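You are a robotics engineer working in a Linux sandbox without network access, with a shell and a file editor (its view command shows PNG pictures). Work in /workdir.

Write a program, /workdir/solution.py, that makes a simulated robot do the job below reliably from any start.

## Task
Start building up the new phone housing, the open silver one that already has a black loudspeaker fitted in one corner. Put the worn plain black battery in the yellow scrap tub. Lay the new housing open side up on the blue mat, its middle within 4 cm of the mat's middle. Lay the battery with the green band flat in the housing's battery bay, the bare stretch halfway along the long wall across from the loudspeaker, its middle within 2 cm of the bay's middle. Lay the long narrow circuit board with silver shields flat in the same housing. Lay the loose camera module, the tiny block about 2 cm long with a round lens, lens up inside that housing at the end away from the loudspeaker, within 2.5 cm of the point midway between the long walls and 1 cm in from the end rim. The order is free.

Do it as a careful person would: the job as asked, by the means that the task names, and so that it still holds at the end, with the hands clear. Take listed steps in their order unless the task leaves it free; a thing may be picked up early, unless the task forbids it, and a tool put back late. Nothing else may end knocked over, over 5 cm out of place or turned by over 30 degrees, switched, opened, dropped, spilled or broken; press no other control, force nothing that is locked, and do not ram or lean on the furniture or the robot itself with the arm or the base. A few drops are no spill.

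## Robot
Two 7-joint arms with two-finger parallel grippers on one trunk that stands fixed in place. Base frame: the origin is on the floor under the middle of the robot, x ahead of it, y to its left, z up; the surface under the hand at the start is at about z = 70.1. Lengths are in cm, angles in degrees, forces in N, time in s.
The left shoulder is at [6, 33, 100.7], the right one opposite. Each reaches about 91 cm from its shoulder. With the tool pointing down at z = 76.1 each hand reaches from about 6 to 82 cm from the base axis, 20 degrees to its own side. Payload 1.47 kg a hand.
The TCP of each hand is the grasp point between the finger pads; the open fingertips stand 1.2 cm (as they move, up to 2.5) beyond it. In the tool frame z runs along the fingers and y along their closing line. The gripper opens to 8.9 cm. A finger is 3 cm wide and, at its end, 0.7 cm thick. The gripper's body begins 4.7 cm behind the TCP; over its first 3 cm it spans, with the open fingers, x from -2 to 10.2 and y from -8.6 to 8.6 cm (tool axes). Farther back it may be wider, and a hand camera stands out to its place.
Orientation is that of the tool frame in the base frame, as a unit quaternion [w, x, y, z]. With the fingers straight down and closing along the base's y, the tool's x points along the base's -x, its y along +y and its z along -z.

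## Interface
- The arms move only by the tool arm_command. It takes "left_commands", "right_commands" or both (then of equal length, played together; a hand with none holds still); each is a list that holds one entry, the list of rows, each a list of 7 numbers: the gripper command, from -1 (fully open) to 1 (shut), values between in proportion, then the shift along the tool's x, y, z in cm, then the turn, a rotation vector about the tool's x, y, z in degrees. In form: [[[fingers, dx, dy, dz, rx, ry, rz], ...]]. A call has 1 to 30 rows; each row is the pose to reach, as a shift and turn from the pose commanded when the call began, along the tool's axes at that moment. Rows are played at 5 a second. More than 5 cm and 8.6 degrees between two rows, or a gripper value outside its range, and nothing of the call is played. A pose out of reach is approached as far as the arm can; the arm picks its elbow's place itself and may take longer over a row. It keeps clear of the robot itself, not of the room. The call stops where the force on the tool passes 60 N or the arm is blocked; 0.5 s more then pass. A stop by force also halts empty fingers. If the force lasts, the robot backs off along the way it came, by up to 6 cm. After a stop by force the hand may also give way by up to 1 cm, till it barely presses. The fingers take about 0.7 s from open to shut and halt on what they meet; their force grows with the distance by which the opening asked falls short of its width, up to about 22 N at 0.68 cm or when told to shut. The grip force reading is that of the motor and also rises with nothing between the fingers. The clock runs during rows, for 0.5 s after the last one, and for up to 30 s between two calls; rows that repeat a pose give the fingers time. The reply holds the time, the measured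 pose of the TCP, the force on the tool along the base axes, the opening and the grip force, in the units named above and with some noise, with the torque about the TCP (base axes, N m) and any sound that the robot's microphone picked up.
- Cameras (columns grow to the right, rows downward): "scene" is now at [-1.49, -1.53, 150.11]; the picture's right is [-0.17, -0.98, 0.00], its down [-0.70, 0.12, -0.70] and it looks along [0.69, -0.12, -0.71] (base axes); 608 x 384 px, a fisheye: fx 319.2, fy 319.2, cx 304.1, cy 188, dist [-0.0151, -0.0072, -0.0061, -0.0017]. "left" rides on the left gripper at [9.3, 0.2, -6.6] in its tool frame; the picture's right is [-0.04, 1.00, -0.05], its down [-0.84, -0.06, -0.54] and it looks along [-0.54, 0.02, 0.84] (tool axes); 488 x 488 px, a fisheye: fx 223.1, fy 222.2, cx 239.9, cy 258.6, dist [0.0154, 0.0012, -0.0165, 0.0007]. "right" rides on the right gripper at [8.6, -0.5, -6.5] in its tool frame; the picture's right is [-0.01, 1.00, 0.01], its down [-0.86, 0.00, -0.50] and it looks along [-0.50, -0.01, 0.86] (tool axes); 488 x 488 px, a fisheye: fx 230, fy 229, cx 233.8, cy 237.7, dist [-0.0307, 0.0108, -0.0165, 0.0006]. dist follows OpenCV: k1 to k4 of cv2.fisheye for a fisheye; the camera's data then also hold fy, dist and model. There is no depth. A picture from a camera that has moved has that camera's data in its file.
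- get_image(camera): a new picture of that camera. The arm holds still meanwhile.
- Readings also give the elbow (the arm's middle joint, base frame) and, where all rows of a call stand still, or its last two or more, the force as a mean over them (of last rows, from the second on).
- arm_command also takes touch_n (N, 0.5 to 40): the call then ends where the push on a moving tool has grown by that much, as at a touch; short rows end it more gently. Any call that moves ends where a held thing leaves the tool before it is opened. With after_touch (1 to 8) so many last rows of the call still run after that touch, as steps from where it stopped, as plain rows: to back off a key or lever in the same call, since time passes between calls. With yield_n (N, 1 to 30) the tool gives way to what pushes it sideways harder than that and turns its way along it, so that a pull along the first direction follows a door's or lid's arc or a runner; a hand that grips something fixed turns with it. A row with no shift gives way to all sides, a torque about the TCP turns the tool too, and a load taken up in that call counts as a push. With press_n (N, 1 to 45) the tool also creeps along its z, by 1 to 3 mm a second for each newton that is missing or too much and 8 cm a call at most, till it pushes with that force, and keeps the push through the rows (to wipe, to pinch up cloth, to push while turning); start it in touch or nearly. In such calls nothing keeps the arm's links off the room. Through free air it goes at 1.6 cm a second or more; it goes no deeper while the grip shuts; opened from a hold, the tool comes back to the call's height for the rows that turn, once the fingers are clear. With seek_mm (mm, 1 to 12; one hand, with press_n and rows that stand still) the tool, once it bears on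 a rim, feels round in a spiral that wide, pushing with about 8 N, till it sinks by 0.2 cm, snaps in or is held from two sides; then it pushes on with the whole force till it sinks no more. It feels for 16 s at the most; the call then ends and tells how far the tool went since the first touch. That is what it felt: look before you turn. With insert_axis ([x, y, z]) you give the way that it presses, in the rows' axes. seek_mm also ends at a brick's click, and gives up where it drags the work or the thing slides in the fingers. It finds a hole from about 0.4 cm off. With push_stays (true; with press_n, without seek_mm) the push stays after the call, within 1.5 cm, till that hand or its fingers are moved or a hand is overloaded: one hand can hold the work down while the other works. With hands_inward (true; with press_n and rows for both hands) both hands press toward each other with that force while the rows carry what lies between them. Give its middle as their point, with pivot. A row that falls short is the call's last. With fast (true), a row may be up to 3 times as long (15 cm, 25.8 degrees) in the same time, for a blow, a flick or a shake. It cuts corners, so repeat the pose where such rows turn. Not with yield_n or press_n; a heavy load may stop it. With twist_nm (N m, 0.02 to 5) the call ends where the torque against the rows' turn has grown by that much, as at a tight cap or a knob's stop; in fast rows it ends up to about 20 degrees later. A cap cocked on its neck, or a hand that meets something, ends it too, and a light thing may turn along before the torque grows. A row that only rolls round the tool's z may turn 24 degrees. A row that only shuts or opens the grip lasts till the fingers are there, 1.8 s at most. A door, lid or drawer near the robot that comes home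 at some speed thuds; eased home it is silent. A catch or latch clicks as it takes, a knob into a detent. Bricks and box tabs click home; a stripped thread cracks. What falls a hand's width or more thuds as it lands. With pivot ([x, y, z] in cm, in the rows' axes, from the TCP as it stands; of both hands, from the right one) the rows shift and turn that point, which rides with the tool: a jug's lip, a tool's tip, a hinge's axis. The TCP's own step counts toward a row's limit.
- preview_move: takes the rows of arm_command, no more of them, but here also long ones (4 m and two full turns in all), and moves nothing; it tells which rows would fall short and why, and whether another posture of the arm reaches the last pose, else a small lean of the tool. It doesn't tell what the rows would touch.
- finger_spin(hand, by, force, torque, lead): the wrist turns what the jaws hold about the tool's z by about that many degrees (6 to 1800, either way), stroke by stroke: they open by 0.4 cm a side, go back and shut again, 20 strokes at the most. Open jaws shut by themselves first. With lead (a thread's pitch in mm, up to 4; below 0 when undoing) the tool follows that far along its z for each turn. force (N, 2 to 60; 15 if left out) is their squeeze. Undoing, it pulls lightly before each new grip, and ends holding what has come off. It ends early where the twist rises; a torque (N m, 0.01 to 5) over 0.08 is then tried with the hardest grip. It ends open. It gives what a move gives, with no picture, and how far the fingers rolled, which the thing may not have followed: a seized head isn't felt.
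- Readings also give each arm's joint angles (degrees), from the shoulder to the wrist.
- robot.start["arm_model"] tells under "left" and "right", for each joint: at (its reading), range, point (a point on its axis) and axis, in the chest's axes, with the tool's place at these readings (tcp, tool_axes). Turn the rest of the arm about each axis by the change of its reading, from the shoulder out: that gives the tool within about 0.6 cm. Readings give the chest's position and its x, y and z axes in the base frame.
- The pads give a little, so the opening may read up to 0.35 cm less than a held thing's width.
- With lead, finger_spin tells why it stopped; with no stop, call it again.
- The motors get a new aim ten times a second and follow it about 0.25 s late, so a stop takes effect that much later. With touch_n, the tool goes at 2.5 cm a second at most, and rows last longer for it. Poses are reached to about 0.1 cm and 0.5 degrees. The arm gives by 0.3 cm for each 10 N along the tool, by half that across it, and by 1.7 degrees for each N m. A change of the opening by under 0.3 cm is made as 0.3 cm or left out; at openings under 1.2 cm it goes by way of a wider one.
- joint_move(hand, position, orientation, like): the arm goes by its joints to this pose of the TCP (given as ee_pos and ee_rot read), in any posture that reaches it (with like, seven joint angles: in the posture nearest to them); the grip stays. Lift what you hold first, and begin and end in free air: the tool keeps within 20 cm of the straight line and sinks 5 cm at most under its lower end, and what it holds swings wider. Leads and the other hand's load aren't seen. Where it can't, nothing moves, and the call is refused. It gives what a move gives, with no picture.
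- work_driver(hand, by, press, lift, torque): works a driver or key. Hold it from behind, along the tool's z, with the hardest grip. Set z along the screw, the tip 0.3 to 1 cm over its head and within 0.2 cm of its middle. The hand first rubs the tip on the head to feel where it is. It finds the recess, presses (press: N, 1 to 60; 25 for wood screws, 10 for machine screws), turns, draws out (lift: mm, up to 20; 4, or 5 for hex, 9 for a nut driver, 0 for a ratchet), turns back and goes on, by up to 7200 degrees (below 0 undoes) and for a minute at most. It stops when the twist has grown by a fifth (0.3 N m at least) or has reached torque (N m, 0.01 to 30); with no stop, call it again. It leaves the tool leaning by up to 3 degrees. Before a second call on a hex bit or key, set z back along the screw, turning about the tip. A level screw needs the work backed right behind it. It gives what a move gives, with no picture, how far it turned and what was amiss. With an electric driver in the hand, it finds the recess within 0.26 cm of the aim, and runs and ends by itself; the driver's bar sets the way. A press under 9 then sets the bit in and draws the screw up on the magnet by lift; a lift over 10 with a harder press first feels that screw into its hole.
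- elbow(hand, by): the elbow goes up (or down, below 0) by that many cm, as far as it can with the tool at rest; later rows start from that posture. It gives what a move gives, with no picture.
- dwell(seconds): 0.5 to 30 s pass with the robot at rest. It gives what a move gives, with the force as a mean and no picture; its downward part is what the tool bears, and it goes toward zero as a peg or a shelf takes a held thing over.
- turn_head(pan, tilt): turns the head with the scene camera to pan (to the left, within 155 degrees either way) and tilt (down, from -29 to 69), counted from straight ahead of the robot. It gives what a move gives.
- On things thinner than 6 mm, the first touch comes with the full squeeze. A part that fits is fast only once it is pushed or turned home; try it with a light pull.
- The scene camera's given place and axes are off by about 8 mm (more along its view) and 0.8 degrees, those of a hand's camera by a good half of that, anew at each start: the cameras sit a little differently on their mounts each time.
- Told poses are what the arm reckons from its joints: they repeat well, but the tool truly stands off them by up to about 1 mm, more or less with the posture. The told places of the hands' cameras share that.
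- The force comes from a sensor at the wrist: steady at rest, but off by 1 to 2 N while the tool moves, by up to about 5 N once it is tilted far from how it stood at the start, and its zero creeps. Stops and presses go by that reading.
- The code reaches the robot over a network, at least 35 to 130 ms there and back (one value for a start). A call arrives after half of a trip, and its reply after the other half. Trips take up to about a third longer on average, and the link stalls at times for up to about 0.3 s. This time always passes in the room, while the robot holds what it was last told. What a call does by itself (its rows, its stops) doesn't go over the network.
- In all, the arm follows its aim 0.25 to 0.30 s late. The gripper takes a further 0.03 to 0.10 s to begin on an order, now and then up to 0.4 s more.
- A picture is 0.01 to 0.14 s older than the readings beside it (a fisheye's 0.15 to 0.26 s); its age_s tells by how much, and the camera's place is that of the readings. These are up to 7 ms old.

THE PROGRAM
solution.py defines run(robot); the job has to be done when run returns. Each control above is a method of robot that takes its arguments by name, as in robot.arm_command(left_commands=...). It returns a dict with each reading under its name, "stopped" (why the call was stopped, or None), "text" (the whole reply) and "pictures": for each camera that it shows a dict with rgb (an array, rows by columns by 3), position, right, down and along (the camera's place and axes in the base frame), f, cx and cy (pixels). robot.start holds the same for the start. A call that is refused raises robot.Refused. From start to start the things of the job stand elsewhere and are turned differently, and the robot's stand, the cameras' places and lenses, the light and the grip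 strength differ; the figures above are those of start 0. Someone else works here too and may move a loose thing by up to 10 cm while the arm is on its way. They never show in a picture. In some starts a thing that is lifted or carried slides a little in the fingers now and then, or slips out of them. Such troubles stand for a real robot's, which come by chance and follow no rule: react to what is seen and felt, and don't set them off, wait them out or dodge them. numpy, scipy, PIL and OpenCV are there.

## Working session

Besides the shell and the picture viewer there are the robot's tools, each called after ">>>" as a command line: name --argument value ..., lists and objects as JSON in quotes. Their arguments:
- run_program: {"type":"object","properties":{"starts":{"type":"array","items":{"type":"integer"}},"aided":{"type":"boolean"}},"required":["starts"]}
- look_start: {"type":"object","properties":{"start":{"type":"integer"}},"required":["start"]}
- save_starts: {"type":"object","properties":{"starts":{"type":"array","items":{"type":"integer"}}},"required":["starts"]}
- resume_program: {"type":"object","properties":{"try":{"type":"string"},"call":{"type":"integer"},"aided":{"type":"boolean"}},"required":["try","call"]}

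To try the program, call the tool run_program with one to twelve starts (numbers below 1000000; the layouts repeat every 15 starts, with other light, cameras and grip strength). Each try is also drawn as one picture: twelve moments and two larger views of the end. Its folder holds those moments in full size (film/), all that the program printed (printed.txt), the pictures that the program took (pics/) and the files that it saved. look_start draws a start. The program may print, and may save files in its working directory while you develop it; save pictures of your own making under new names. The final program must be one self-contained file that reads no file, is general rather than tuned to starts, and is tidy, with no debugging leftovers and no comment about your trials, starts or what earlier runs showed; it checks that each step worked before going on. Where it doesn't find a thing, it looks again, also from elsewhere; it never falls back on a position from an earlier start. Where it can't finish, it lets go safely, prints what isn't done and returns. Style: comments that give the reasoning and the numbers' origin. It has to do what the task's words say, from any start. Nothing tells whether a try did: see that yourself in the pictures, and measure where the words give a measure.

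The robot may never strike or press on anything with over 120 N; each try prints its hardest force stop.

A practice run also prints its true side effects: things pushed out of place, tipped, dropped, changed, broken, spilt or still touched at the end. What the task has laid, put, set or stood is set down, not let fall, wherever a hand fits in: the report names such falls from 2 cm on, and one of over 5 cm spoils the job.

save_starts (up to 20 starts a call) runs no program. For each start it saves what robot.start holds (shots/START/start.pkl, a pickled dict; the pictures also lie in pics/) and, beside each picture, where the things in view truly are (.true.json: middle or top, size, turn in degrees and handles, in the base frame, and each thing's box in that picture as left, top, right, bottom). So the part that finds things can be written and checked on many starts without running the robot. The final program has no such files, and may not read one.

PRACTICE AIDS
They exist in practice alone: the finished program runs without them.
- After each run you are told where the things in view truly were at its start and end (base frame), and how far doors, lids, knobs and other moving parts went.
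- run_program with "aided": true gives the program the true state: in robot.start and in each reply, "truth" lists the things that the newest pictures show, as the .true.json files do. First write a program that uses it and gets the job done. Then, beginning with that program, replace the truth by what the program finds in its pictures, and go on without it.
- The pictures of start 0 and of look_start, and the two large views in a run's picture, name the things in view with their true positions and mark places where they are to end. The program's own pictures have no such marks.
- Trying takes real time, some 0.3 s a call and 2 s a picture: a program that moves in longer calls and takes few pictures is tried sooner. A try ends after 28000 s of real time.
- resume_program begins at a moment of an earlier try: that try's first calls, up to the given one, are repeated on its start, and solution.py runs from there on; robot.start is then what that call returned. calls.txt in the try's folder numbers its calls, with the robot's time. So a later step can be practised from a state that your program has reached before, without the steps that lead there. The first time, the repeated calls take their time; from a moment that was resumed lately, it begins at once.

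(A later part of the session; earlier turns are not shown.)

```bash
cd /workdir && wc -l src/*.py && cat dev/build.sh
```

```text
  402 src/10_vision.py
  218 src/12_things.py
  206 src/20_arms.py
  724 src/30_job.py
   91 src/90_dev.py
 1641 total
#!/bin/bash
# build.sh [dev [extra.py]]
cd /workdir; cat src/[0-8]*.py > solution.py
if [ "$1" = dev ]; then cat src/90_dev.py $2 >> solution.py; fi
python3 -m py_compile solution.py && wc -l solution.py
```

```bash
cd /workdir && cat src/20_arms.py
```

```text
# -------------------------------------------------------------------------------------- arms

class Setback(Exception):
    """Something went wrong that a fresh look and another try may put right."""


class Shortfall(Setback):
    """A hand couldn't quite reach a pose."""


WIDEST = 8.9
FINGER = 0.7  # thickness at the tip
POINT_DOWN = np.diag([1.0, -1.0, -1.0])
CAMERA = np.array([9.0, 0.0, -6.6])  # roughly, in the tool frame; only for choosing viewpoints


def aimed(heading, lean=0.0):
    """Fingers down and the camera toward `heading`; `lean` swings the fingertips that way."""
    return turn(heading * UP) @ POINT_DOWN @ turn([0, lean, 0])


def raised(pose, by):
    return level(0, 0, by) @ pose


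def tip_height(tool, opening):
    return apply(tool, [[x, 0, fingertip(opening)] for x in (-1.5, 1.5)])[:, 2].min()


def holding(grip, flip, lean):
    """The tool's pose in a part's frame, with the fingertips level with its underside.
    A leaning finger meets a thin part only with its lowest corner, so the more it leans,
    the nearer to the gripping point that corner is put."""
    rotation = aimed(0, lean)
    corner = np.array([-np.interp(lean, [0, 10, 30], [1.5, 0.6, 0.15]), 0, 0])
    tool = frame(corner - rotation @ [-1.5, 0, fingertip(grip.width)], rotation)
    return level(grip.u, grip.v, 0, grip.yaw + flip) @ tool


class Arm:
    def __init__(self, robot, side):
        self.robot, self.side, self.reading = robot, side, robot.start
        self.outward = 1 if side == "left" else -1
        self.shoulder = np.array(robot.start["chest position"]) + [6, 33 * self.outward, 0]
        # Out of the other arm's way and of the head camera's view of the bench.
        self.rest = frame([32, 38 * self.outward, 103], aimed(0))
        self.asked = self.opening
        self.mount, self.cast = np.zeros(6), None  # of its camera

    @property
    def tool(self):
        w, x, y, z = self.reading[f"{self.side}_ee_rot"]
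        return frame(self.reading[f"{self.side}_ee_pos"], Rotation.from_quat([x, y, z, w]).as_matrix())

    @property
    def opening(self):
        return self.reading[f"{self.side}_opening"]

    @property
    def moment(self):
        return np.array(self.reading[f"{self.side}_moment"])

    def radial(self, pose):
        return bearing(place_of(pose) - self.shoulder)

    def coordinates(self, tool):
        """Place, lean (two numbers) and heading. The last joint can't pass the heading at
        which the camera faces the shoulder, so that is where the heading wraps."""
        upright = tool[:3, :3] @ POINT_DOWN
        _, _, z, w = Rotation.from_matrix(upright).as_quat()
        heading = self.radial(tool) + wrap(2 * bearing([w, z]) - self.radial(tool))
        lean = Rotation.from_matrix(turn(-heading * UP) @ upright).as_rotvec(degrees=True)
        return np.r_[place_of(tool), lean[:2], heading]

    def strain(self, tool):
        """How awkward a pose is, infinite if out of reach. The wrist lies 24.7 cm behind the
        TCP and 7.6 cm aside, and at most 65 cm from the shoulder (from the arm's model)."""
        reach = apply(tool, [0, 0, -24.7]) - self.shoulder
        along = reach @ tool[:3, 2]
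        stretch = np.hypot(along, np.linalg.norm(reach - along * tool[:3, 2]) - 7.6)
        twist = abs(wrap(yaw_of(tool) - self.radial(tool)))
        return stretch / 20 + twist / 40 if 22 < stretch < 64 and twist < 150 else np.inf

    def command(self, rows, **options):
        fingers = float(np.clip(1 - 2 * self.asked / WIDEST, -1, 1))
        rows = [[fingers, *map(float, row)] for row in rows]
        self.reading = self.robot.arm_command(**{f"{self.side}_commands": [rows]}, **options)
        return self.reading["stopped"]

    def follow(self, goal, shares, **options):
        """Goes by these shares of the way to `goal`, one a row. Gives why it stopped, if it did."""
        begin, end = self.coordinates(self.tool), self.coordinates(goal)
        path = [frame(c[:3], turn(c[5] * UP) @ turn([c[3], c[4], 0]) @ POINT_DOWN)
                for c in begin + np.outer(shares, end - begin)]
        for first in range(0, len(path), 30):
            steps = [within(self.tool, pose) for pose in path[first:first + 30]]
            stopped = self.command([[*place_of(step), *Rotation.from_matrix(step[:3, :3]).as_rotvec(degrees=True)]
                                    for step in steps], **options)
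            if stopped:
                return stopped
        return None

    def move(self, goal, stride=4.0, **options):
        opening = self.opening
        for _ in range(3):
            way = self.coordinates(goal) - self.coordinates(self.tool)
            rows = int(max(np.linalg.norm(way[:3]) / stride, np.linalg.norm(way[3:]) / 7)) + 1
            stopped = self.follow(goal, np.arange(1, rows + 1) / rows, **options)
            # Fingers that come off the ground can be taken for a lost load; the opening tells.
            if "left the tool" not in str(stopped) or self.opening < opening - 0.3:
                break
        if stopped:
            raise Setback(stopped)
        if apart(self.tool, goal) > 1:
            raise Shortfall(f"the {self.side} hand fell short")

    def feel(self, goal, beyond=0.0):
        """Goes straight to `goal`, and `beyond` it, or to the first touch; the last 8 mm go
        slowly, as a stop takes effect late. Gives how far short of `goal` it ended."""
        way = place_of(goal) - place_of(self.tool)
        way /= np.linalg.norm(way)
        end = level(*(way * beyond)) @ goal
        slow = np.arange(0, 0.8 + beyond, 0.12)
        for _ in range(4):  # 3 N is little over the sensor's noise: a true touch repeats
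            begin = place_of(self.tool)
            length = max((place_of(end) - begin) @ way, 0.01)
            to_go = np.r_[slow, np.arange(slow[-1] + 0.4, length, 0.4)][::-1]
            stopped = self.follow(end, 1 - to_go[to_go < length] / length, touch_n=3)
            short = (place_of(goal) - place_of(self.tool)) @ way
            if not stopped or (place_of(self.tool) - begin) @ way < 0.1:
                break
        return short

    def set_opening(self, width):
        self.asked = width
        self.command([[0] * 6] * 2)

    def squeeze(self, width):
        """Shuts on a thing of this width, and gives whether it is held. Asking for 0.7 cm less
        gives the full squeeze. Small steps keep a finger that rides up on an edge from striking
        hard, and a thin thing that has been missed from being turned on edge."""
        for step in np.arange(width - 0.8, self.opening - 0.3, 0.38)[::-1]:
            self.set_opening(step)
            if self.opening < width - 0.3:
                break
        return abs(self.opening - width) < 0.3

    def rise(self, floor):
        """Straight up till the fingertips are at least at the height `floor`."""
        lack = floor - tip_height(self.tool, self.opening)
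        if lack > 0.3:
            self.move(raised(self.tool, lack), stride=1.5)

    def swing_to(self, tool):
        x, y, z, w = Rotation.from_matrix(tool[:3, :3]).as_quat().tolist()
        self.reading = self.robot.joint_move(hand=self.side, position=place_of(tool).tolist(),
                                             orientation=[w, x, y, z], like=[0, -20, 0, 125, 0, 75, 0])

    def unfold(self):
        """Into the posture that all later moves begin from: elbow up, camera outward. If the upper
        arm has to swing through upright for that, it may need the hand farther out on the way."""
        for detour in ([], [12], [18]):
            with suppress(self.robot.Refused):
                for ahead in detour:
                    self.swing_to(level(ahead, -14 * self.outward) @ self.rest)
                return self.swing_to(self.rest)
        return self.move(self.rest)

    def draw_back(self):
        """From the start pose toward the own shoulder, without turning the tool."""
        shift = apply(np.linalg.inv(self.tool), [38, 26 * self.outward, 103])
        rows = min(int(np.linalg.norm(shift) / 3) + 1, 30)
        self.command([[*(shift * row / rows), 0, 0, 0] for row in range(1, rows + 1)])

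    def lift_elbow(self):
        """Left to itself the elbow sinks outward, toward whatever stands beside the work."""
        elbow = self.reading[f"{self.side}_elbow"] - self.shoulder
        if elbow @ turn(self.radial(self.tool) * UP)[:, 1] * self.outward > 6:
            self.reading = self.robot.elbow(hand=self.side, by=20)

    def viewpoint(self, eye, floor, heading=None, lean=12):
        """A tool pose with the camera as near to `eye` as reach and the fingertips allow."""
        eye = np.array(eye, float)
        radial = bearing(eye - self.shoulder)
        for _ in range(40):
            rotation = aimed(radial if heading is None else heading, lean)
            tool = frame(eye - rotation @ CAMERA, rotation)
            tool = raised(tool, max(0, floor - tip_height(tool, WIDEST)))
            if np.isfinite(self.strain(tool)):
                return tool
            too_far = np.linalg.norm(eye - self.shoulder) > 55
            if too_far and lean < 35:
                lean += 4
            else:
                eye += turn(radial * UP) @ [-1.5 if too_far else 1.5, 0, 0]
        raise Setback("no viewpoint is within reach")

    def picture(self):
        self.reading = self.robot.dwell(seconds=0.5)  # pictures are up to 0.26 s old
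        view = View(self.side, self.robot.get_image(camera=self.side)["pictures"][self.side], self.cast)
        self.cast = view.cast  # kept from the first picture: close-ups show too little of the bench
        view.mount(self.mount)
        view.hide_gripper(self.tool, self.opening)
        return view
```

```bash
cd /workdir && sed -n 1,420p src/30_job.py
```

```text
# ---------------------------------------------------------------------------- inside the housing

FLOOR = 0.06       # top of the housing's floor (felt)
WALL = 0.66        # top of its walls (felt)
SKIM = 1.2         # the height at which a part clears the walls even if it droops by 6 degrees
BAY = (-0.67, 1.25)       # middle of the bare stretch across from the loudspeaker
MODULE_SPOT = (6.9, 0.0)  # midway between the long walls, 1 cm in from the end rim

# Where the parts go (u, v, yaws), sharing out the play evenly. The board's strip runs from the
# loudspeaker along that wall and its head across the end. The module lies crosswise between
# that head and the battery, 1.9 cm from its spot: nearer to it, screw bosses would tilt it.
SLOTS = {MODULE: (5.0, -0.05, (90, -90)), BOARD: (2.25, -1.42, (0,)), NEW_BATTERY: (-1.0, 1.15, (0, 180))}

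# What neither a part nor a finger may rest on (u0, u1, v0, v1).
WALLS = ((-7.9, 7.9, 3.72, 3.9), (-7.9, 7.9, -3.9, -3.72), (7.7, 7.9, -3.9, 3.9), (-7.9, -7.7, -3.9, 3.9))
FITTINGS = ((-7.7, -6.4, -3.7, 3.7), (-7.7, -3.05, -3.7, -1.3))  # charging board and loudspeaker


def slots(part, housing):
    u, v, yaws = SLOTS[part]
    return [housing @ level(u, v, FLOOR, yaw) for yaw in yaws]


def laid_before(part):
    return list(SLOTS)[:list(SLOTS).index(part)] if part in SLOTS else []


def rectangle(pose, u0, u1, v0, v1):
    return apply(pose, [[u0, v0, 0], [u1, v0, 0], [u1, v1, 0], [u0, v1, 0]])[:, :2].astype(np.float32)


def footprint(part, pose, inset=0.0):
    return [rectangle(pose, p.u0 + inset, p.u1 - inset, p.v0 + inset, p.v1 - inset)
            for p in part.body]


def overlap(these, those):
    return any(cv2.intersectConvexConvex(a, b)[0] > 1e-3 for a in these for b in those)


def inside(points, pose, length, width):
    local = apply(np.linalg.inv(pose), points)
    return (np.abs(local[..., 0]) < length / 2) & (np.abs(local[..., 1]) < width / 2)


# --------------------------------------------------------------------------------------- job

STEPS = {WORN_BATTERY: "putting the worn battery in the scrap tub",
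         HOUSING: "laying the new housing on the mat",
         MODULE: "laying the camera module in the housing",
         BOARD: "laying the circuit board in the housing",
         NEW_BATTERY: "laying the new battery in its bay"}
MOST_TRIES = 25  # for each part; one is the rule, and a fall in an awkward place may take ten

BENCH_GUESS = 70.1    # as told, give or take about 1 cm; only to begin looking and feeling
MAT_THICKNESS = 0.25  # felt
SURE = {HOUSING: 0.5, BOARD: 0.5, MODULE: 0.72, NEW_BATTERY: 0.6, WORN_BATTERY: 0.75}
SURE_OUTLINE = 0.82

# Survey views for the left hand, mirrored for the right: the camera's place from the mat's
# middle, heading and lean. They cover the bench, and their widely differing headings and leans
# are what shows up a camera's mounting error.
SURVEY = ((0, 15, 28, -10, 25), (24, 12, 27, -10, 35), (10, 8, 22, 55, 5),
          (10, 0, 24, -80, 10), (6, 10, 22, -140, 0), (26, 0, 26, -20, 35))


class Lost(Exception):
    """A step can't be done."""


@dataclass
class Load:
    arm: Arm
    part: Part
    grip: Grip
    hold: np.ndarray    # the tool's pose in the part's frame
    origin: np.ndarray  # where the part was taken
    photo: tuple        # (view, pose) of it as the fingers closed

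    @property
    def pose(self):
        return self.arm.tool @ np.linalg.inv(self.hold)


class Trouble:
    """What has been tried on a part where it lies now, and what was felt there."""

    def __init__(self, part, pose):
        self.part, self.pose = part, pose
        self.grips, self.pushes = set(), []
        self.away = np.zeros(3)  # from what kept a finger up

    def concerns(self, part, pose):
        ends = (0, 180) if part is WORN_BATTERY else (0,)  # its two ends look the same
        return part is self.part and any(alike(pose @ level(0, 0, 0, end), self.pose) for end in ends)

    def has_pushed(self, heading, distance):
        return any(way == heading and abs(wanted - distance) < 0.25 for way, wanted in self.pushes)


class Job:
    def __init__(self, robot):
        self.robot = robot
        self.arms = [Arm(robot, "left"), Arm(robot, "right")]
        self.bench = BENCH_GUESS
        self.mat = self.mat_size = self.tub = self.tub_size = None
        self.overview = []     # the survey's views
        self.close = None      # (place, views) of the last close look, till something is touched
        self.seen = {}         # part: where it was last seen or let go
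        self.tries = dict.fromkeys(STEPS, 0)
        self.trouble = None
        self.load = None

    # ........................................................................ getting about

    @property
    def clear_height(self):
        """Empty fingers travel over the tub, the tallest thing among the parts."""
        return self.bench + TUB_HEIGHT + 2.2

    @property
    def housing(self):
        """The housing once it lies on the mat, whose felt height is surer than a seen one."""
        return self.grounded(self.seen[HOUSING])

    def grounded(self, pose):
        return level(*pose[:2, 3], self.mat[2, 3], yaw_of(pose))

    def nearest_arm(self, place):
        return min(self.arms, key=lambda arm: np.linalg.norm(place_of(place) - arm.shoulder))

    def park(self, arm):
        if apart(arm.tool, arm.rest) > 2:
            arm.rise(self.clear_height)
            arm.move(arm.rest)

    def travel(self, arm, tool, opening):
        """Brings an empty hand to a pose, or over it if it lies low."""
        for other in self.arms:
            if other is not arm:
                self.park(other)
        arm.rise(self.clear_height)
        if apart(arm.tool, tool) > 12:
            arm.lift_elbow()
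        arm.asked = opening
        arm.move(raised(tool, max(0, self.clear_height - tip_height(tool, opening))))

    # .............................................................................. looking

    def prepare(self):
        for arm in self.arms:
            arm.draw_back()
        for arm in self.arms:
            arm.unfold()
        for scene in self.look_about():
            found = find_mat([scene], BENCH_GUESS)
            if found:
                break
        else:
            raise Setback("the blue mat isn't to be seen")
        self.mat, *self.mat_size = found
        self.feel_mat(scene)
        for shift in (0, 4, -4):
            self.survey(shift)
            mounts = calibrate(self.overview, self.mat @ level(9, 0))
            if mounts:
                break
        else:
            raise Setback("the hand cameras' pictures don't agree")
        for arm in self.arms:
            arm.mount = mounts[arm.side]
        self.mat, *self.mat_size = find_mat(self.overview, self.mat[2, 3]) or (self.mat, *self.mat_size)

    def feel_mat(self, scene):
        spot = self.free_places(self.clutter([scene]), 8, 8)[0]
        arm = self.nearest_arm(spot)
        tool = spot @ holding(Grip(0, 0, 0, 2), 0, 0)
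        self.travel(arm, raised(tool, 8), 2)
        if arm.feel(raised(tool, 1.5), beyond=3.5) < -3.3:
            raise Setback("the mat isn't to be felt")
        self.mat[2, 3] = tip_height(arm.tool, arm.opening)
        self.bench = self.mat[2, 3] - MAT_THICKNESS

    def survey(self, shift):
        self.overview = []
        for arm in self.arms:
            for x, y, z, heading, lean in SURVEY:
                eye = apply(self.mat, [x + shift, (y + shift) * arm.outward, z])
                tool = arm.viewpoint(eye, self.clear_height, heading * arm.outward, lean)
                self.overview.append(self.look_from(arm, tool))

    def look_from(self, arm, tool):
        with suppress(Shortfall):  # a picture from nearby serves as well
            self.travel(arm, tool, WIDEST)
        return arm.picture()

    def look_about(self):
        """The head camera's views of the bench, past the resting hands."""
        for pan, tilt in ((0, 52), (25, 58), (-25, 58)):
            for arm in self.arms:
                self.park(arm)
            self.robot.turn_head(pan=pan, tilt=tilt)
            self.robot.dwell(seconds=0.5)
            yield View("scene", self.robot.get_image(camera="scene")["pictures"]["scene"])

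    def look_down(self, place, height, beyond=0.0, aside=0.0):
        arm = self.nearest_arm(place)
        eye = place_of(place) + turn(arm.radial(place) * UP) @ [beyond, aside, height]
        return self.look_from(arm, arm.viewpoint(eye, self.clear_height))

    def look_closely(self, place, tolerance=6, aside=0.0):
        """Three views from 17 cm up and 7 cm apart, which also tell height and tilt. They form
        a triangle, since an edge that runs along the step between two views shows no depth."""
        if self.close is None or apart(self.close[0], place) > tolerance:
            views, arm = [self.look_down(place, 17, 2.5, aside)], self.nearest_arm(place)
            first, axes = arm.tool, turn(arm.radial(place) * UP)
            matward = np.copysign(7, (place_of(self.mat) - place_of(place)) @ axes[:, 1])
            for step in ([-3.5, matward, 0], [-7, 0, 0]):
                views.append(self.look_from(arm, level(*(axes @ step)) @ first))
            self.close = place, views
        return self.close[1]

    def on_mat(self, points, inset=0.0):
        return inside(points, self.mat, *(size - 2 * inset for size in self.mat_size))

    def clutter(self, views):
        """Points on and round the mat that aren't bare mat."""
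        points = apply(self.mat, Sheet(self.mat_size[0] + 30, self.mat_size[1] + 30, 0.25).points)
        taken = (colour_share(is_blue, views, points) < 0.5).astype(np.uint8)
        return points[cv2.morphologyEx(taken, cv2.MORPH_OPEN, np.ones((2, 2), np.uint8)) > 0]

    def free_places(self, clutter, length, width, yaws=(0,), reach=20):
        """Poses on the mat with the least clutter in a box of this size, middlemost first."""
        steps = np.linspace(-reach, reach, 21 if reach > 5 else 5)
        places = [self.mat @ level(x, y, 0, yaw) for x, y in sorted(product(steps, steps), key=np.linalg.norm)
                  for yaw in yaws if np.hypot(x, y) <= reach]
        near = clutter[self.on_mat(clutter, -2)]
        counts = [inside(near, place, length, width).sum() if self.on_mat(place_of(place)) else np.inf
                  for place in places]
        return [place for place, count in zip(places, counts) if count <= min(counts) + 2]

    def candidates(self, part, views, centre, length, width, spacing=4):
        """Poses worth a closer look. A part may lie up to 3 cm up, on the tool case's lid."""
        for height in (3, 0, 1.5) if centre[2, 3] > self.bench + 1.5 else (0, 3, 1.5):
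            plane = level(*centre[:2, 3], self.mat[2, 3] + height)
            found = search(part, views, plane, length, width, 200 if part is MODULE else 60)
            if part is HOUSING:  # once filled, it is known by its outline and its loudspeaker alone
                score, pose = search(part.outline, views, plane, length, width, 1)[0]
                found += [(score, pose @ level(0, 0, 0, flip)) for flip in (0, 180) if score > SURE_OUTLINE]
            chosen = []
            for score, pose in sorted(found, key=by_score, reverse=True):
                if (score > 0.7 * SURE[part] and all(apart(pose, other) > spacing for other in chosen)
                        and has_marks(part, views, pose)):
                    chosen.append(pose)
            yield from chosen[:4]

    def leads(self, part):
        """Places to look for a part: where it was, round that, then all over the bench."""
        everywhere = self.mat @ level(14, -4, 3 * (part is HOUSING)), 66, 84
        if part in self.seen:
            last = self.seen[part]
            yield last
            yield from islice(self.candidates(part, [self.look_down(last, 25)], last, 32, 32), 2)
            yield last
        else:
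            yield from islice(self.candidates(part, self.overview, *everywhere), 3)
        self.survey(3)
        yield from islice(self.candidates(part, self.overview, *everywhere), 4)
        for x, y in product((12, 28, -4), (0, 16, -16)):  # from close by, patch by patch
            yield self.mat @ level(x, y)

    def refine(self, part, views, guess):
        """(by how much the likeness is more than enough, pose), if the part shows near the guess."""
        for look, sure in ((part.outline, SURE_OUTLINE), (part, SURE[part])):
            # Among close neighbours a free height lets each view settle on another's edge.
            score, pose = max((fit(look, views, levelled(guess), freedom) for freedom in (LYING, LEVEL)), key=by_score)
            if part is not MODULE and score > 0.7 * sure:
                tilted_score, tilted = fit(look, views, pose, FREE)
                if tilted_score > score and tilt_of(tilted) > 4.5:  # less is lost in the noise
                    score, pose = tilted_score, tilted
            if score > sure and has_marks(part, views, pose) and pose[2, 3] > self.bench - 0.6:
                return score - sure, pose
            # A part that has fallen across the housing hides some of its rim, or its loudspeaker.
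            if part is HOUSING and part in self.seen and score > 0.65 and alike(pose, self.seen[part]):
                return score - 0.65, pose
        return None

    def measure(self, part, lead, aside=0.0):
        """The part's pose from a close look at a place, or None if it isn't near there."""
        views = self.look_closely(lead, aside=aside)
        margin, pose = unmoved = self.refine(part, views, lead) or (0, None)
        if margin > 0.12 and apart(pose, lead) < 0.6:
            return pose
        matches = (self.refine(part, views, guess) for guess in self.candidates(part, views, lead, 20, 20, 1))
        return max(unmoved, next(filter(None, matches), unmoved), key=by_score)[1]

    def locate(self, part):
        for lead, aside in zip(self.leads(part), cycle((0, 4, -4))):  # from aside the glare is another
            pose = self.measure(part, lead, aside)
            if pose is not None and apart(pose, self.close[0]) > 6:
                pose = self.measure(part, pose, aside)
            if pose is not None:
                self.seen[part] = pose
                return pose
            self.close = None
        raise Lost(f"{part.name} isn't to be found")

    def tub_leads(self):
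        if self.tub is not None:
            yield self.tub
        for scene in self.look_about():
            for pose, _, _ in find_tubs([scene], level(65, 0, self.bench), 130, slack=7)[:2]:
                yield pose

    def locate_tub(self):
        for lead in self.tub_leads():
            for _ in range(3):
                found = find_tubs(self.look_closely(lead, 1.5), lead, 40, slack=3)
                if not found:
                    break
                if apart(found[0][0], lead) < 1.5:  # else look again: from aside it seems too wide
                    self.tub, *self.tub_size = found[0]
                    return
                lead = found[0][0]
        raise Lost("the yellow tub isn't to be found")

    # .............................................................................. judging

    def lies_right(self, part, pose):
        if part is WORN_BATTERY:
            corners = apply(pose, list(product((-5, 5), (-2.1, 2.1), (0,))))
            return inside(corners, self.tub, *self.tub_size).all() and corners[:, 2].max() < self.bench + 3
        if part is HOUSING:  # 4 cm are allowed; 1 cm is kept for the error of the mat's middle
            return apart(pose, self.mat) < 3 and tilt_of(pose) < 3
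        local = within(self.housing, pose)
        flat = 12 if part is BOARD else 6  # the board's head lies on a screw boss, at 5 degrees
        if not self.in_housing(part) or self.crowds(part, pose) or tilt_of(local) > flat or local[2, 3] > 0.45:
            return False
        if part is MODULE:  # 2.5 cm and 2 cm are allowed, less a margin for measuring
            return apart(local, level(*MODULE_SPOT)) < 2.3
        return part is BOARD or apart(local, level(*BAY)) < 1.7

    def crowds(self, part, pose):
        """Whether a part lies on a fitting or on an earlier part, or in the way of a later one."""
        housing, covered = self.housing, footprint(part, pose, inset=0.08)
        for other in SLOTS:
            places = [self.seen[other]] if self.in_housing(other) else []
            if not places or other not in laid_before(part):
                places.append(slots(other, housing)[0])
            if other is not part and all(overlap(covered, footprint(other, place)) for place in places):
                return True
        return overlap(covered, [rectangle(housing, *box) for box in WALLS + FITTINGS])

    def has_room(self, part, pose, grip):
        """Whether both fingers would come down clear of the housing's walls and of what is in it."""
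        if part not in SLOTS:
            return True
        middle, edge = pose @ level(grip.u, grip.v), grip.width / 2
        fingers = [rectangle(middle, -1.4, 1.4, side * (edge - 0.1), side * (edge + 0.9)) for side in (1, -1)]
        taken = [rectangle(self.housing, *box) for box in WALLS + FITTINGS]
        for other in filter(self.in_housing, set(SLOTS) - {part}):
            taken += footprint(other, self.seen[other])
        return not overlap(fingers, taken)

    def in_housing(self, part):
        return (part in SLOTS and part in self.seen
                and inside(place_of(self.seen[part]), self.housing, HOUSING.length, HOUSING.width))

    # ............................................................................. handling

    def plan(self, pose, goals, grips):
        """The easiest (arm, grip, tool in the part's frame, goal) that reaches both ends.
        Leaning the hand gains up to 12 cm of reach, but holds a thin part by less of the pads."""
        best, least = None, np.inf
        for (rank, grip), flip, lean, arm in product(enumerate(grips), (0, 180), (0, *range(10, 41, 5)), self.arms):
            hold = holding(grip, flip, lean)
            effort = 12 * rank + lean + max(arm.strain(raised(pose @ hold, up)) for up in (0, 7))
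            if effort < least:
                for goal in goals:
                    total = (effort + max(arm.strain(raised(goal @ hold, up)) for up in (0, 7))
                             + apart(goal, goals[0]) + 2 * tilt_of(goal))
                    if total < least:
                        best, least = (arm, grip, hold, goal), total
        return best

    def pick(self, part, pose, arm, grip, hold):
        """The parts are 2 to 7 mm thick and the fingertips are rounded, so the open fingers first
        touch what the part lies on, and close while they bear on that."""
        wide = min(grip.width + (0.8 if part is BOARD else 1.1), WIDEST)
        growth = fingertip(grip.width) - fingertip(wide)  # the tips come forward as they close
        down = pose @ hold @ level(0, 0, growth)
        above = level(*(2 * pose[:3, 2])) @ down
        self.travel(arm, above, wide)
        self.close = None
        unloaded = arm.moment
        blocked = arm.feel(above) > 0.3
        if not blocked:
            view = arm.picture()
            fits = (fit(look, [view], pose, LYING) for look in (part, part.outline))
            if not any(score > 0.6 * SURE[part] and apart(now, pose) < 0.5 for score, now in fits):
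                raise Setback(f"{part.name} is no longer where it was seen")
            blocked = arm.feel(down, beyond=0.45) > part.height + 0.25
        # The arm gives, so that 5 mm past the touch bear with about 10 N; thick parts need less.
        arm.move(raised(arm.tool, -0.25 if blocked else max(part.height - 0.8, -0.5)))
        self.trouble.grips.add(grip)
        self.trouble.away += arm.tool[:3, 1] * ((arm.moment - unloaded) @ arm.tool[:3, 0])
        if blocked:
            raise Setback(f"a finger met something beside {part.name}")
        if growth > 0.1:
            arm.move(arm.tool @ level(0, 0, -growth))
        if not arm.squeeze(grip.width):
            arm.set_opening(wide)
            raise Setback(f"the fingers didn't close on {part.name}")
        self.load = Load(arm, part, grip, hold, pose, (arm.picture(), arm.tool @ np.linalg.inv(hold)))

    def check_load(self):
        load = self.load
        if load is None:
```

```bash
cd /workdir && sed -n 418,724p src/30_job.py
```

```text
    def check_load(self):
        load = self.load
        if load is None:
            return
        self.seen[load.part] = self.grounded(load.pose)
        if load.arm.opening < load.grip.width - 0.4:
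            self.load = None
            raise Setback(f"{load.part.name} slipped out of the fingers")

    def carrying_height(self, pose, goal):
        """Carried low, a part that slips comes to no harm: just over the 3 cm of the tool case
        and the small pots, and over the tub's rim only where it comes near that."""
        way = np.linspace(place_of(pose), place_of(goal), 30)
        by_tub = self.tub is not None and inside(way, self.tub, *np.add(self.tub_size, 12)).any()
        droop = 0.05 * max(tilt_of(pose), tilt_of(goal))  # of the lower finger, 3 cm from the middle
        return max(self.bench + (TUB_HEIGHT + 0.9 if by_tub else 3.7), goal[2, 3] + 0.8) + droop

    def carry(self, goal, height):
        """Takes the load over `goal` with its underside at `height`."""
        load = self.load
        try:
            if abs(height - load.pose[2, 3]) > 0.3:
                load.arm.move(raised(load.arm.tool, height - load.pose[2, 3]), stride=1)
                self.check_load()
            load.arm.move(raised(goal, height - goal[2, 3]) @ load.hold, stride=2)
        finally:
            self.check_load()

    def look_at_load(self, view):
        """Allows for the load having slid along the pads or swung between them."""
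        load = self.load
        if load.part is MODULE:  # the fingers hide it; it has the most play, and is checked once laid
            return
        along, across = turn(load.grip.yaw * UP).T[:2]
        pivot = np.array([load.grip.u, load.grip.v, load.part.height / 2])
        freedom = np.array([[*along, 0, 0, 0], [*np.cross(pivot, across), *across]])
        starts = [load.pose @ frame(pivot + slid * along, turn(swung * across)) @ level(*-pivot)
                  for slid, swung in product((0, -0.7, 0.7), (0, -8, 8))]
        # A dark part's edges hardly show over the housing, but its print and its chips do.
        look = {HOUSING: HOUSING.outline, WORN_BATTERY: WORN_BATTERY}.get(load.part, replace(load.part, photo=load.photo))
        score, pose = max((fit(look, [view], start, freedom) for start in starts), key=by_score)
        if score > 0.65 and (apart(pose, load.pose) > 0.2 or tilt_of(within(load.pose, pose)) > 3):
            load.hold = within(pose, load.arm.tool)

    def tub_is_there(self, view):
        """Whether the tub under the load is still where it was measured."""
        shown = (view.clear > 0) & ~silhouette(view, self.load.pose, 10.6, 4.8, 0.4)
        expected = silhouette(view, self.tub, *self.tub_size, TUB_HEIGHT) & shown
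        floor = silhouette(view, self.tub, *self.tub_size, 0)  # glare can bleach it
        near = silhouette(view, self.tub, *np.add(self.tub_size, 4), TUB_HEIGHT)
        yellow = is_yellow(view.rgb) & shown & near
        return (yellow & expected & ~floor).sum() > 0.55 * ((yellow | expected) & ~floor).sum()

    def housing_shift(self, view):
        """How the housing has moved since it was measured: a finger beside its wall can nudge it."""
        before = self.housing
        score, now = fit(HOUSING.outline, [view], before, LYING)
        if score > 0.6 and apart(now, before) < 0.3:  # one slanted view tells no finer
            return np.eye(4)
        if score < SURE_OUTLINE:
            raise Setback(f"{HOUSING.name} has moved")
        self.seen[HOUSING] = now
        return now @ np.linalg.inv(before)

    def lower(self, goal, gap, beyond=0.3):
        """Lowers the load till it or a finger bears, and lets go if that is within `gap` of `goal`."""
        load = self.load
        short = load.arm.feel(goal @ load.hold, beyond)
        self.check_load()
        if short > gap:
            raise Setback(f"something is in the way of {load.part.name}")
        load.arm.set_opening(load.grip.width + 0.5)
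        self.load = None
        if self.tub is not None and inside(place_of(goal), self.tub, *self.tub_size):
            load.arm.set_opening(load.grip.width - 1)  # opened, the knuckles may wedge and lift the tub
        load.arm.rise(self.clear_height)

    def put_back(self):
        """Lays a load that can't be delivered where it was taken: that place is known to be free."""
        load = self.load
        self.carry(load.origin, self.carrying_height(load.pose, load.origin))
        self.lower(load.origin, np.inf)

    def approach(self, goal):
        """Where a load is brought down low. A long part that slips onto a wall from high up may
        turn over, so it comes down beside the housing and crosses the wall just above it."""
        load = self.load
        if load.part not in (BOARD, NEW_BATTERY):
            return goal
        now, end = (within(self.housing, pose)[1, 3] for pose in (load.pose, goal))
        beside = np.copysign((HOUSING.width + load.part.width) / 2 + 1.5, now)
        return level(*(self.housing[:3, 1] * (beside - end))) @ goal if abs(now) > abs(beside) else goal

    def deliver(self, goal, height):
        """The last stretch: near the goal, a look at the load and at its place, and down."""
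        load, near = self.load, self.approach(goal)
        self.carry(near, height)
        low = height if load.part is WORN_BATTERY else goal[2, 3] + SKIM
        if height > low + 0.3 and load.arm.feel(raised(near, SKIM) @ load.hold) > 0.3:
            low = load.pose[2, 3] + 0.5
        view = load.arm.picture()
        self.check_load()
        self.look_at_load(view)
        if load.part in SLOTS:
            goal = self.housing_shift(view) @ goal
        elif load.part is WORN_BATTERY and not self.tub_is_there(view):
            raise Setback("the tub has moved")
        self.carry(goal, low)
        if load.part is WORN_BATTERY:
            # The knuckles, 4 cm up the fingers, would jam in the rim if they went to the floor.
            self.lower(raised(goal, 1.0), 0.8, beyond=0)
        elif load.part in (BOARD, NEW_BATTERY):
            # Beside a wall there is no room for a finger; going lower it would wedge the wall aside.
            self.lower(raised(goal, WALL + 0.08), 0.5, beyond=0)
        else:
            self.lower(goal, 0.8)

    def push(self, part, pose, heading, distance):
        """Pushes a part along itself (heading 0 or 180) or across with the back of one finger,
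        the hand rolled to hold up the other. Stroke by stroke the finger feels its way down off
        whatever it first stands on. The housing is towed by its wall, with shut fingers inside it."""
        grip = part.grips[0]
        half = (grip.width if heading % 180 else part.length) / 2
        opening, roll, edge, gap = (0, 0, half, 2.2) if part is HOUSING else (3.5, 10, -half, 0.25)
        track = levelled(pose @ level(0, grip.v, 0, heading) @ level(edge - gap, 0))
        finger = frame([-FINGER / 2, 0, 0], turn([0, roll, 0]))
        plan = self.plan(track @ finger, [track @ level(gap + distance, 0) @ finger],
                         [Grip(-(opening + FINGER) / 2, 0, 90, opening)])
        if plan is None:
            raise Setback(f"{part.name} is out of reach")
        arm, _, hold, _ = plan
        self.travel(arm, track @ finger @ hold, opening)
        self.close, self.seen[part] = None, level(*track[:3, 0] * distance) @ pose
        walls = [rectangle(self.housing, *wall) for wall in WALLS if part in SLOTS]
        marks, height = np.linspace(0, gap + distance, int((gap + distance) / 0.7) + 2), 0
        for begin, end in zip(marks, marks[1:]):
            here, ahead = (track @ level(mark, 0) @ finger @ hold for mark in (begin, end))
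            lowest = height - 0.5
            if overlap([rectangle(track, begin - FINGER / 2, marks[-1], -1.5, 1.5)], walls):
                lowest = max(lowest, self.mat[2, 3] + WALL + 0.05 - track[2, 3])
            if arm.tool[2, 3] > here[2, 3] + lowest + 0.15:
                arm.feel(raised(here, lowest))
                height = arm.tool[2, 3] - here[2, 3]
            if arm.feel(raised(ahead, height)) > 0.3:  # pushing harder would drag the mat along
                raise Setback(f"{part.name} has caught on something")
        arm.rise(self.clear_height)

    def pushes(self, part, pose, slot):
        """The four pushes as (heading, distance wanted), best first: toward the part's slot if
        it is in the housing, else away from what hinders the fingers, or into reach."""
        if part is HOUSING:
            way = step_toward(place_of(self.mat) - place_of(pose), 3)
        elif self.in_housing(part):
            way = place_of(slot) - place_of(pose)
        elif not self.has_room(part, pose, part.grips[0]):
            way = step_toward(place_of(pose) - place_of(self.housing), 2)
        elif self.trouble.away.any():
            way = step_toward(self.trouble.away, 2)
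        else:
            way = step_toward(self.nearest_arm(pose).shoulder - place_of(pose), 4)
        return sorted(((heading, way @ (pose @ level(0, 0, 0, heading))[:3, 0]) for heading in (90, -90, 0, 180)),
                      key=lambda push: -push[1])

    def goals(self, part, pose):
        """The poses in which a part may be let go, best first."""
        if part is WORN_BATTERY:  # a far tub that stands crosswise is only reached with the hand rolled
            return [self.tub @ frame(2.8 * UP, turn([roll, 0, 0])) @ level(0, 0, 0.04 * abs(roll) - 2.65, yaw)
                    for roll in (0, 6, -6, 12, -12, 20, -20) for yaw in (0, 180)]
        if part is HOUSING:
            # Along the mat, both hands reach it whichever way a part points. Its bay faces the
            # parts beyond the mat, so the battery needn't pass over the board.
            return self.free_places(self.mat_clutter(part, pose), 17, 11, (-90, -75, -105), reach=2)
        return slots(part, self.housing)

    def lane_is_bare(self, part, pose, goal):
        clutter, way = self.mat_clutter(part, pose), place_of(goal) - place_of(pose)
        in_lane = inside(clutter, level(*(place_of(pose) + way / 2), bearing(way)), np.linalg.norm(way) + 2, 5)
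        return np.sum(in_lane & ~inside(clutter, self.housing, 17.5, 9.5)) < 8

    def stage(self, part, pose, grips, goals):
        """Lays a part on the mat, where another grip or the other hand can take it on."""
        places = self.free_places(self.mat_clutter(part, pose), part.length + 2, part.width + 5, range(0, 360, 45))
        places = [place for place in places[:80] if self.plan(place, goals, part.grips[:1])]
        if not places:
            raise Lost(f"the place for {part.name} is out of reach")
        plan = self.plan(pose, places, grips)
        if plan is None:
            self.trouble.grips.update(grips)
            raise Setback(f"{part.name} lies too far out to be gripped")
        *taking, place = plan
        self.pick(part, pose, *taking)
        self.carry(place, self.carrying_height(place, pose))
        self.lower(place, 1.0)

    def bring(self, part, pose):
        """One move of a part toward its place: a grip with room for the fingers, else a push that
        helps, else a grip that has to squeeze in, else any push."""
        if not (self.trouble and self.trouble.concerns(part, pose)):
            self.trouble = Trouble(part, pose)
        trouble, goals = self.trouble, self.goals(part, pose)
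        pushes = [push for push in self.pushes(part, pose, goals[0]) if not trouble.has_pushed(*push)]
        untried = [grip for grip in part.grips if grip not in trouble.grips]
        roomy = [grip for grip in untried if self.has_room(part, pose, grip)]
        if roomy or (untried and all(distance < 0.25 for _, distance in pushes)):
            # A seen tilt may be 4 degrees off, so each new grip slants the hand differently.
            self.lift(part, levelled(pose, by=(4, 0, 8)[len(trouble.grips)]), roomy or untried, goals)
        elif pushes:
            heading, distance = pushes[0]
            trouble.pushes.append(pushes[0])
            skew = min((yaw_of(within(pose, goal)) for goal in goals), key=abs)
            if self.in_housing(part) and abs(skew) < 10:  # the flat finger squares it with its slot
                pose = pose @ level(0, 0, 0, skew)
            self.push(part, pose, heading, np.clip(distance, 0.4 if self.in_housing(part) else 2, 4))
        else:
            self.trouble = None
            raise Setback(f"{part.name} doesn't budge")

    def lift(self, part, pose, grips, goals):
        plan = self.plan(pose, goals, grips)
        if plan is None:
            return self.stage(part, pose, grips, goals)
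        *taking, goal = plan
        height = self.carrying_height(goal, pose)
        if self.in_housing(part):
            height = max(pose[2, 3], goal[2, 3]) + SKIM + 0.09 * tilt_of(pose)  # an end is 5 cm out
        elif part is MODULE and self.lane_is_bare(part, pose, goal):
            height = goal[2, 3] + SKIM  # from higher up it might tumble over if it slips
        self.pick(part, pose, *taking)
        return self.deliver(goal, height)

    def mat_clutter(self, part, pose):
        clutter = self.clutter([self.look_down(self.mat, 30)])
        return clutter[~inside(clutter, pose, part.length + 1.5, part.width + 1.5)]

    # ............................................................................ the whole

    def settle(self, part):
        """Moves a part till it is seen lying right."""
        while self.tries[part] < MOST_TRIES:
            try:
                if part is WORN_BATTERY:
                    self.locate_tub()
                elif part is not HOUSING:
                    self.settle(HOUSING)
                pose = self.locate(part)
                if self.tries[part] and self.resettle_earlier(part):
                    continue
                if self.lies_right(part, pose):
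                    return
                self.bring(part, pose)
            except (Setback, self.robot.Refused) as setback:
                print(f"Trying again: {setback}")
                self.close = None
                self.free_hands()
            self.tries[part] += 1
        raise Lost(f"{part.name} wouldn't come to lie right")

    def resettle_earlier(self, part):
        """Puts right what a part has jolted as it fell or slid. Gives whether anything was moved."""
        before = dict(self.tries)
        for other in filter(self.seen.__contains__, laid_before(part)):
            pose = self.measure(other, self.seen[other])
            if pose is None:
                continue
            self.seen[other] = pose
            pinned = overlap(footprint(part, self.seen[part], inset=0.3), footprint(other, pose))
            if not pinned or any(alike(self.seen[part], slot) for slot in slots(part, self.housing)):
                with suppress(Lost):
                    self.settle(other)
        return self.tries != before

    def free_hands(self):
        with suppress(Setback, self.robot.Refused):
            if self.load:
                self.put_back()
        with suppress(Setback, self.robot.Refused):
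            if self.load:  # it can't go back either: set it down where it is
                self.lower(self.seen[self.load.part], np.inf, beyond=0.6)


def run(robot):
    job = Job(robot)
    undone = dict.fromkeys(STEPS, "not begun")
    try:
        job.prepare()
        # A step can disturb an earlier one, so all are gone through till none needs a move.
        before = None
        while job.tries != before:
            before = dict(job.tries)
            for part in STEPS:
                try:
                    job.settle(part)
                    undone.pop(part, None)
                except Lost as why:
                    undone[part] = why
    except (Setback, robot.Refused) as why:
        print(f"Stopping: {why}")
    finally:
        with suppress(Setback, robot.Refused):
            job.free_hands()
        for arm in job.arms:
            with suppress(Setback, robot.Refused):
                job.park(arm)
    for part, why in undone.items():
        print(f"Not done: {STEPS[part]} ({why})")
    if not undone:
        print("Done: all five parts were seen in their places.")
```

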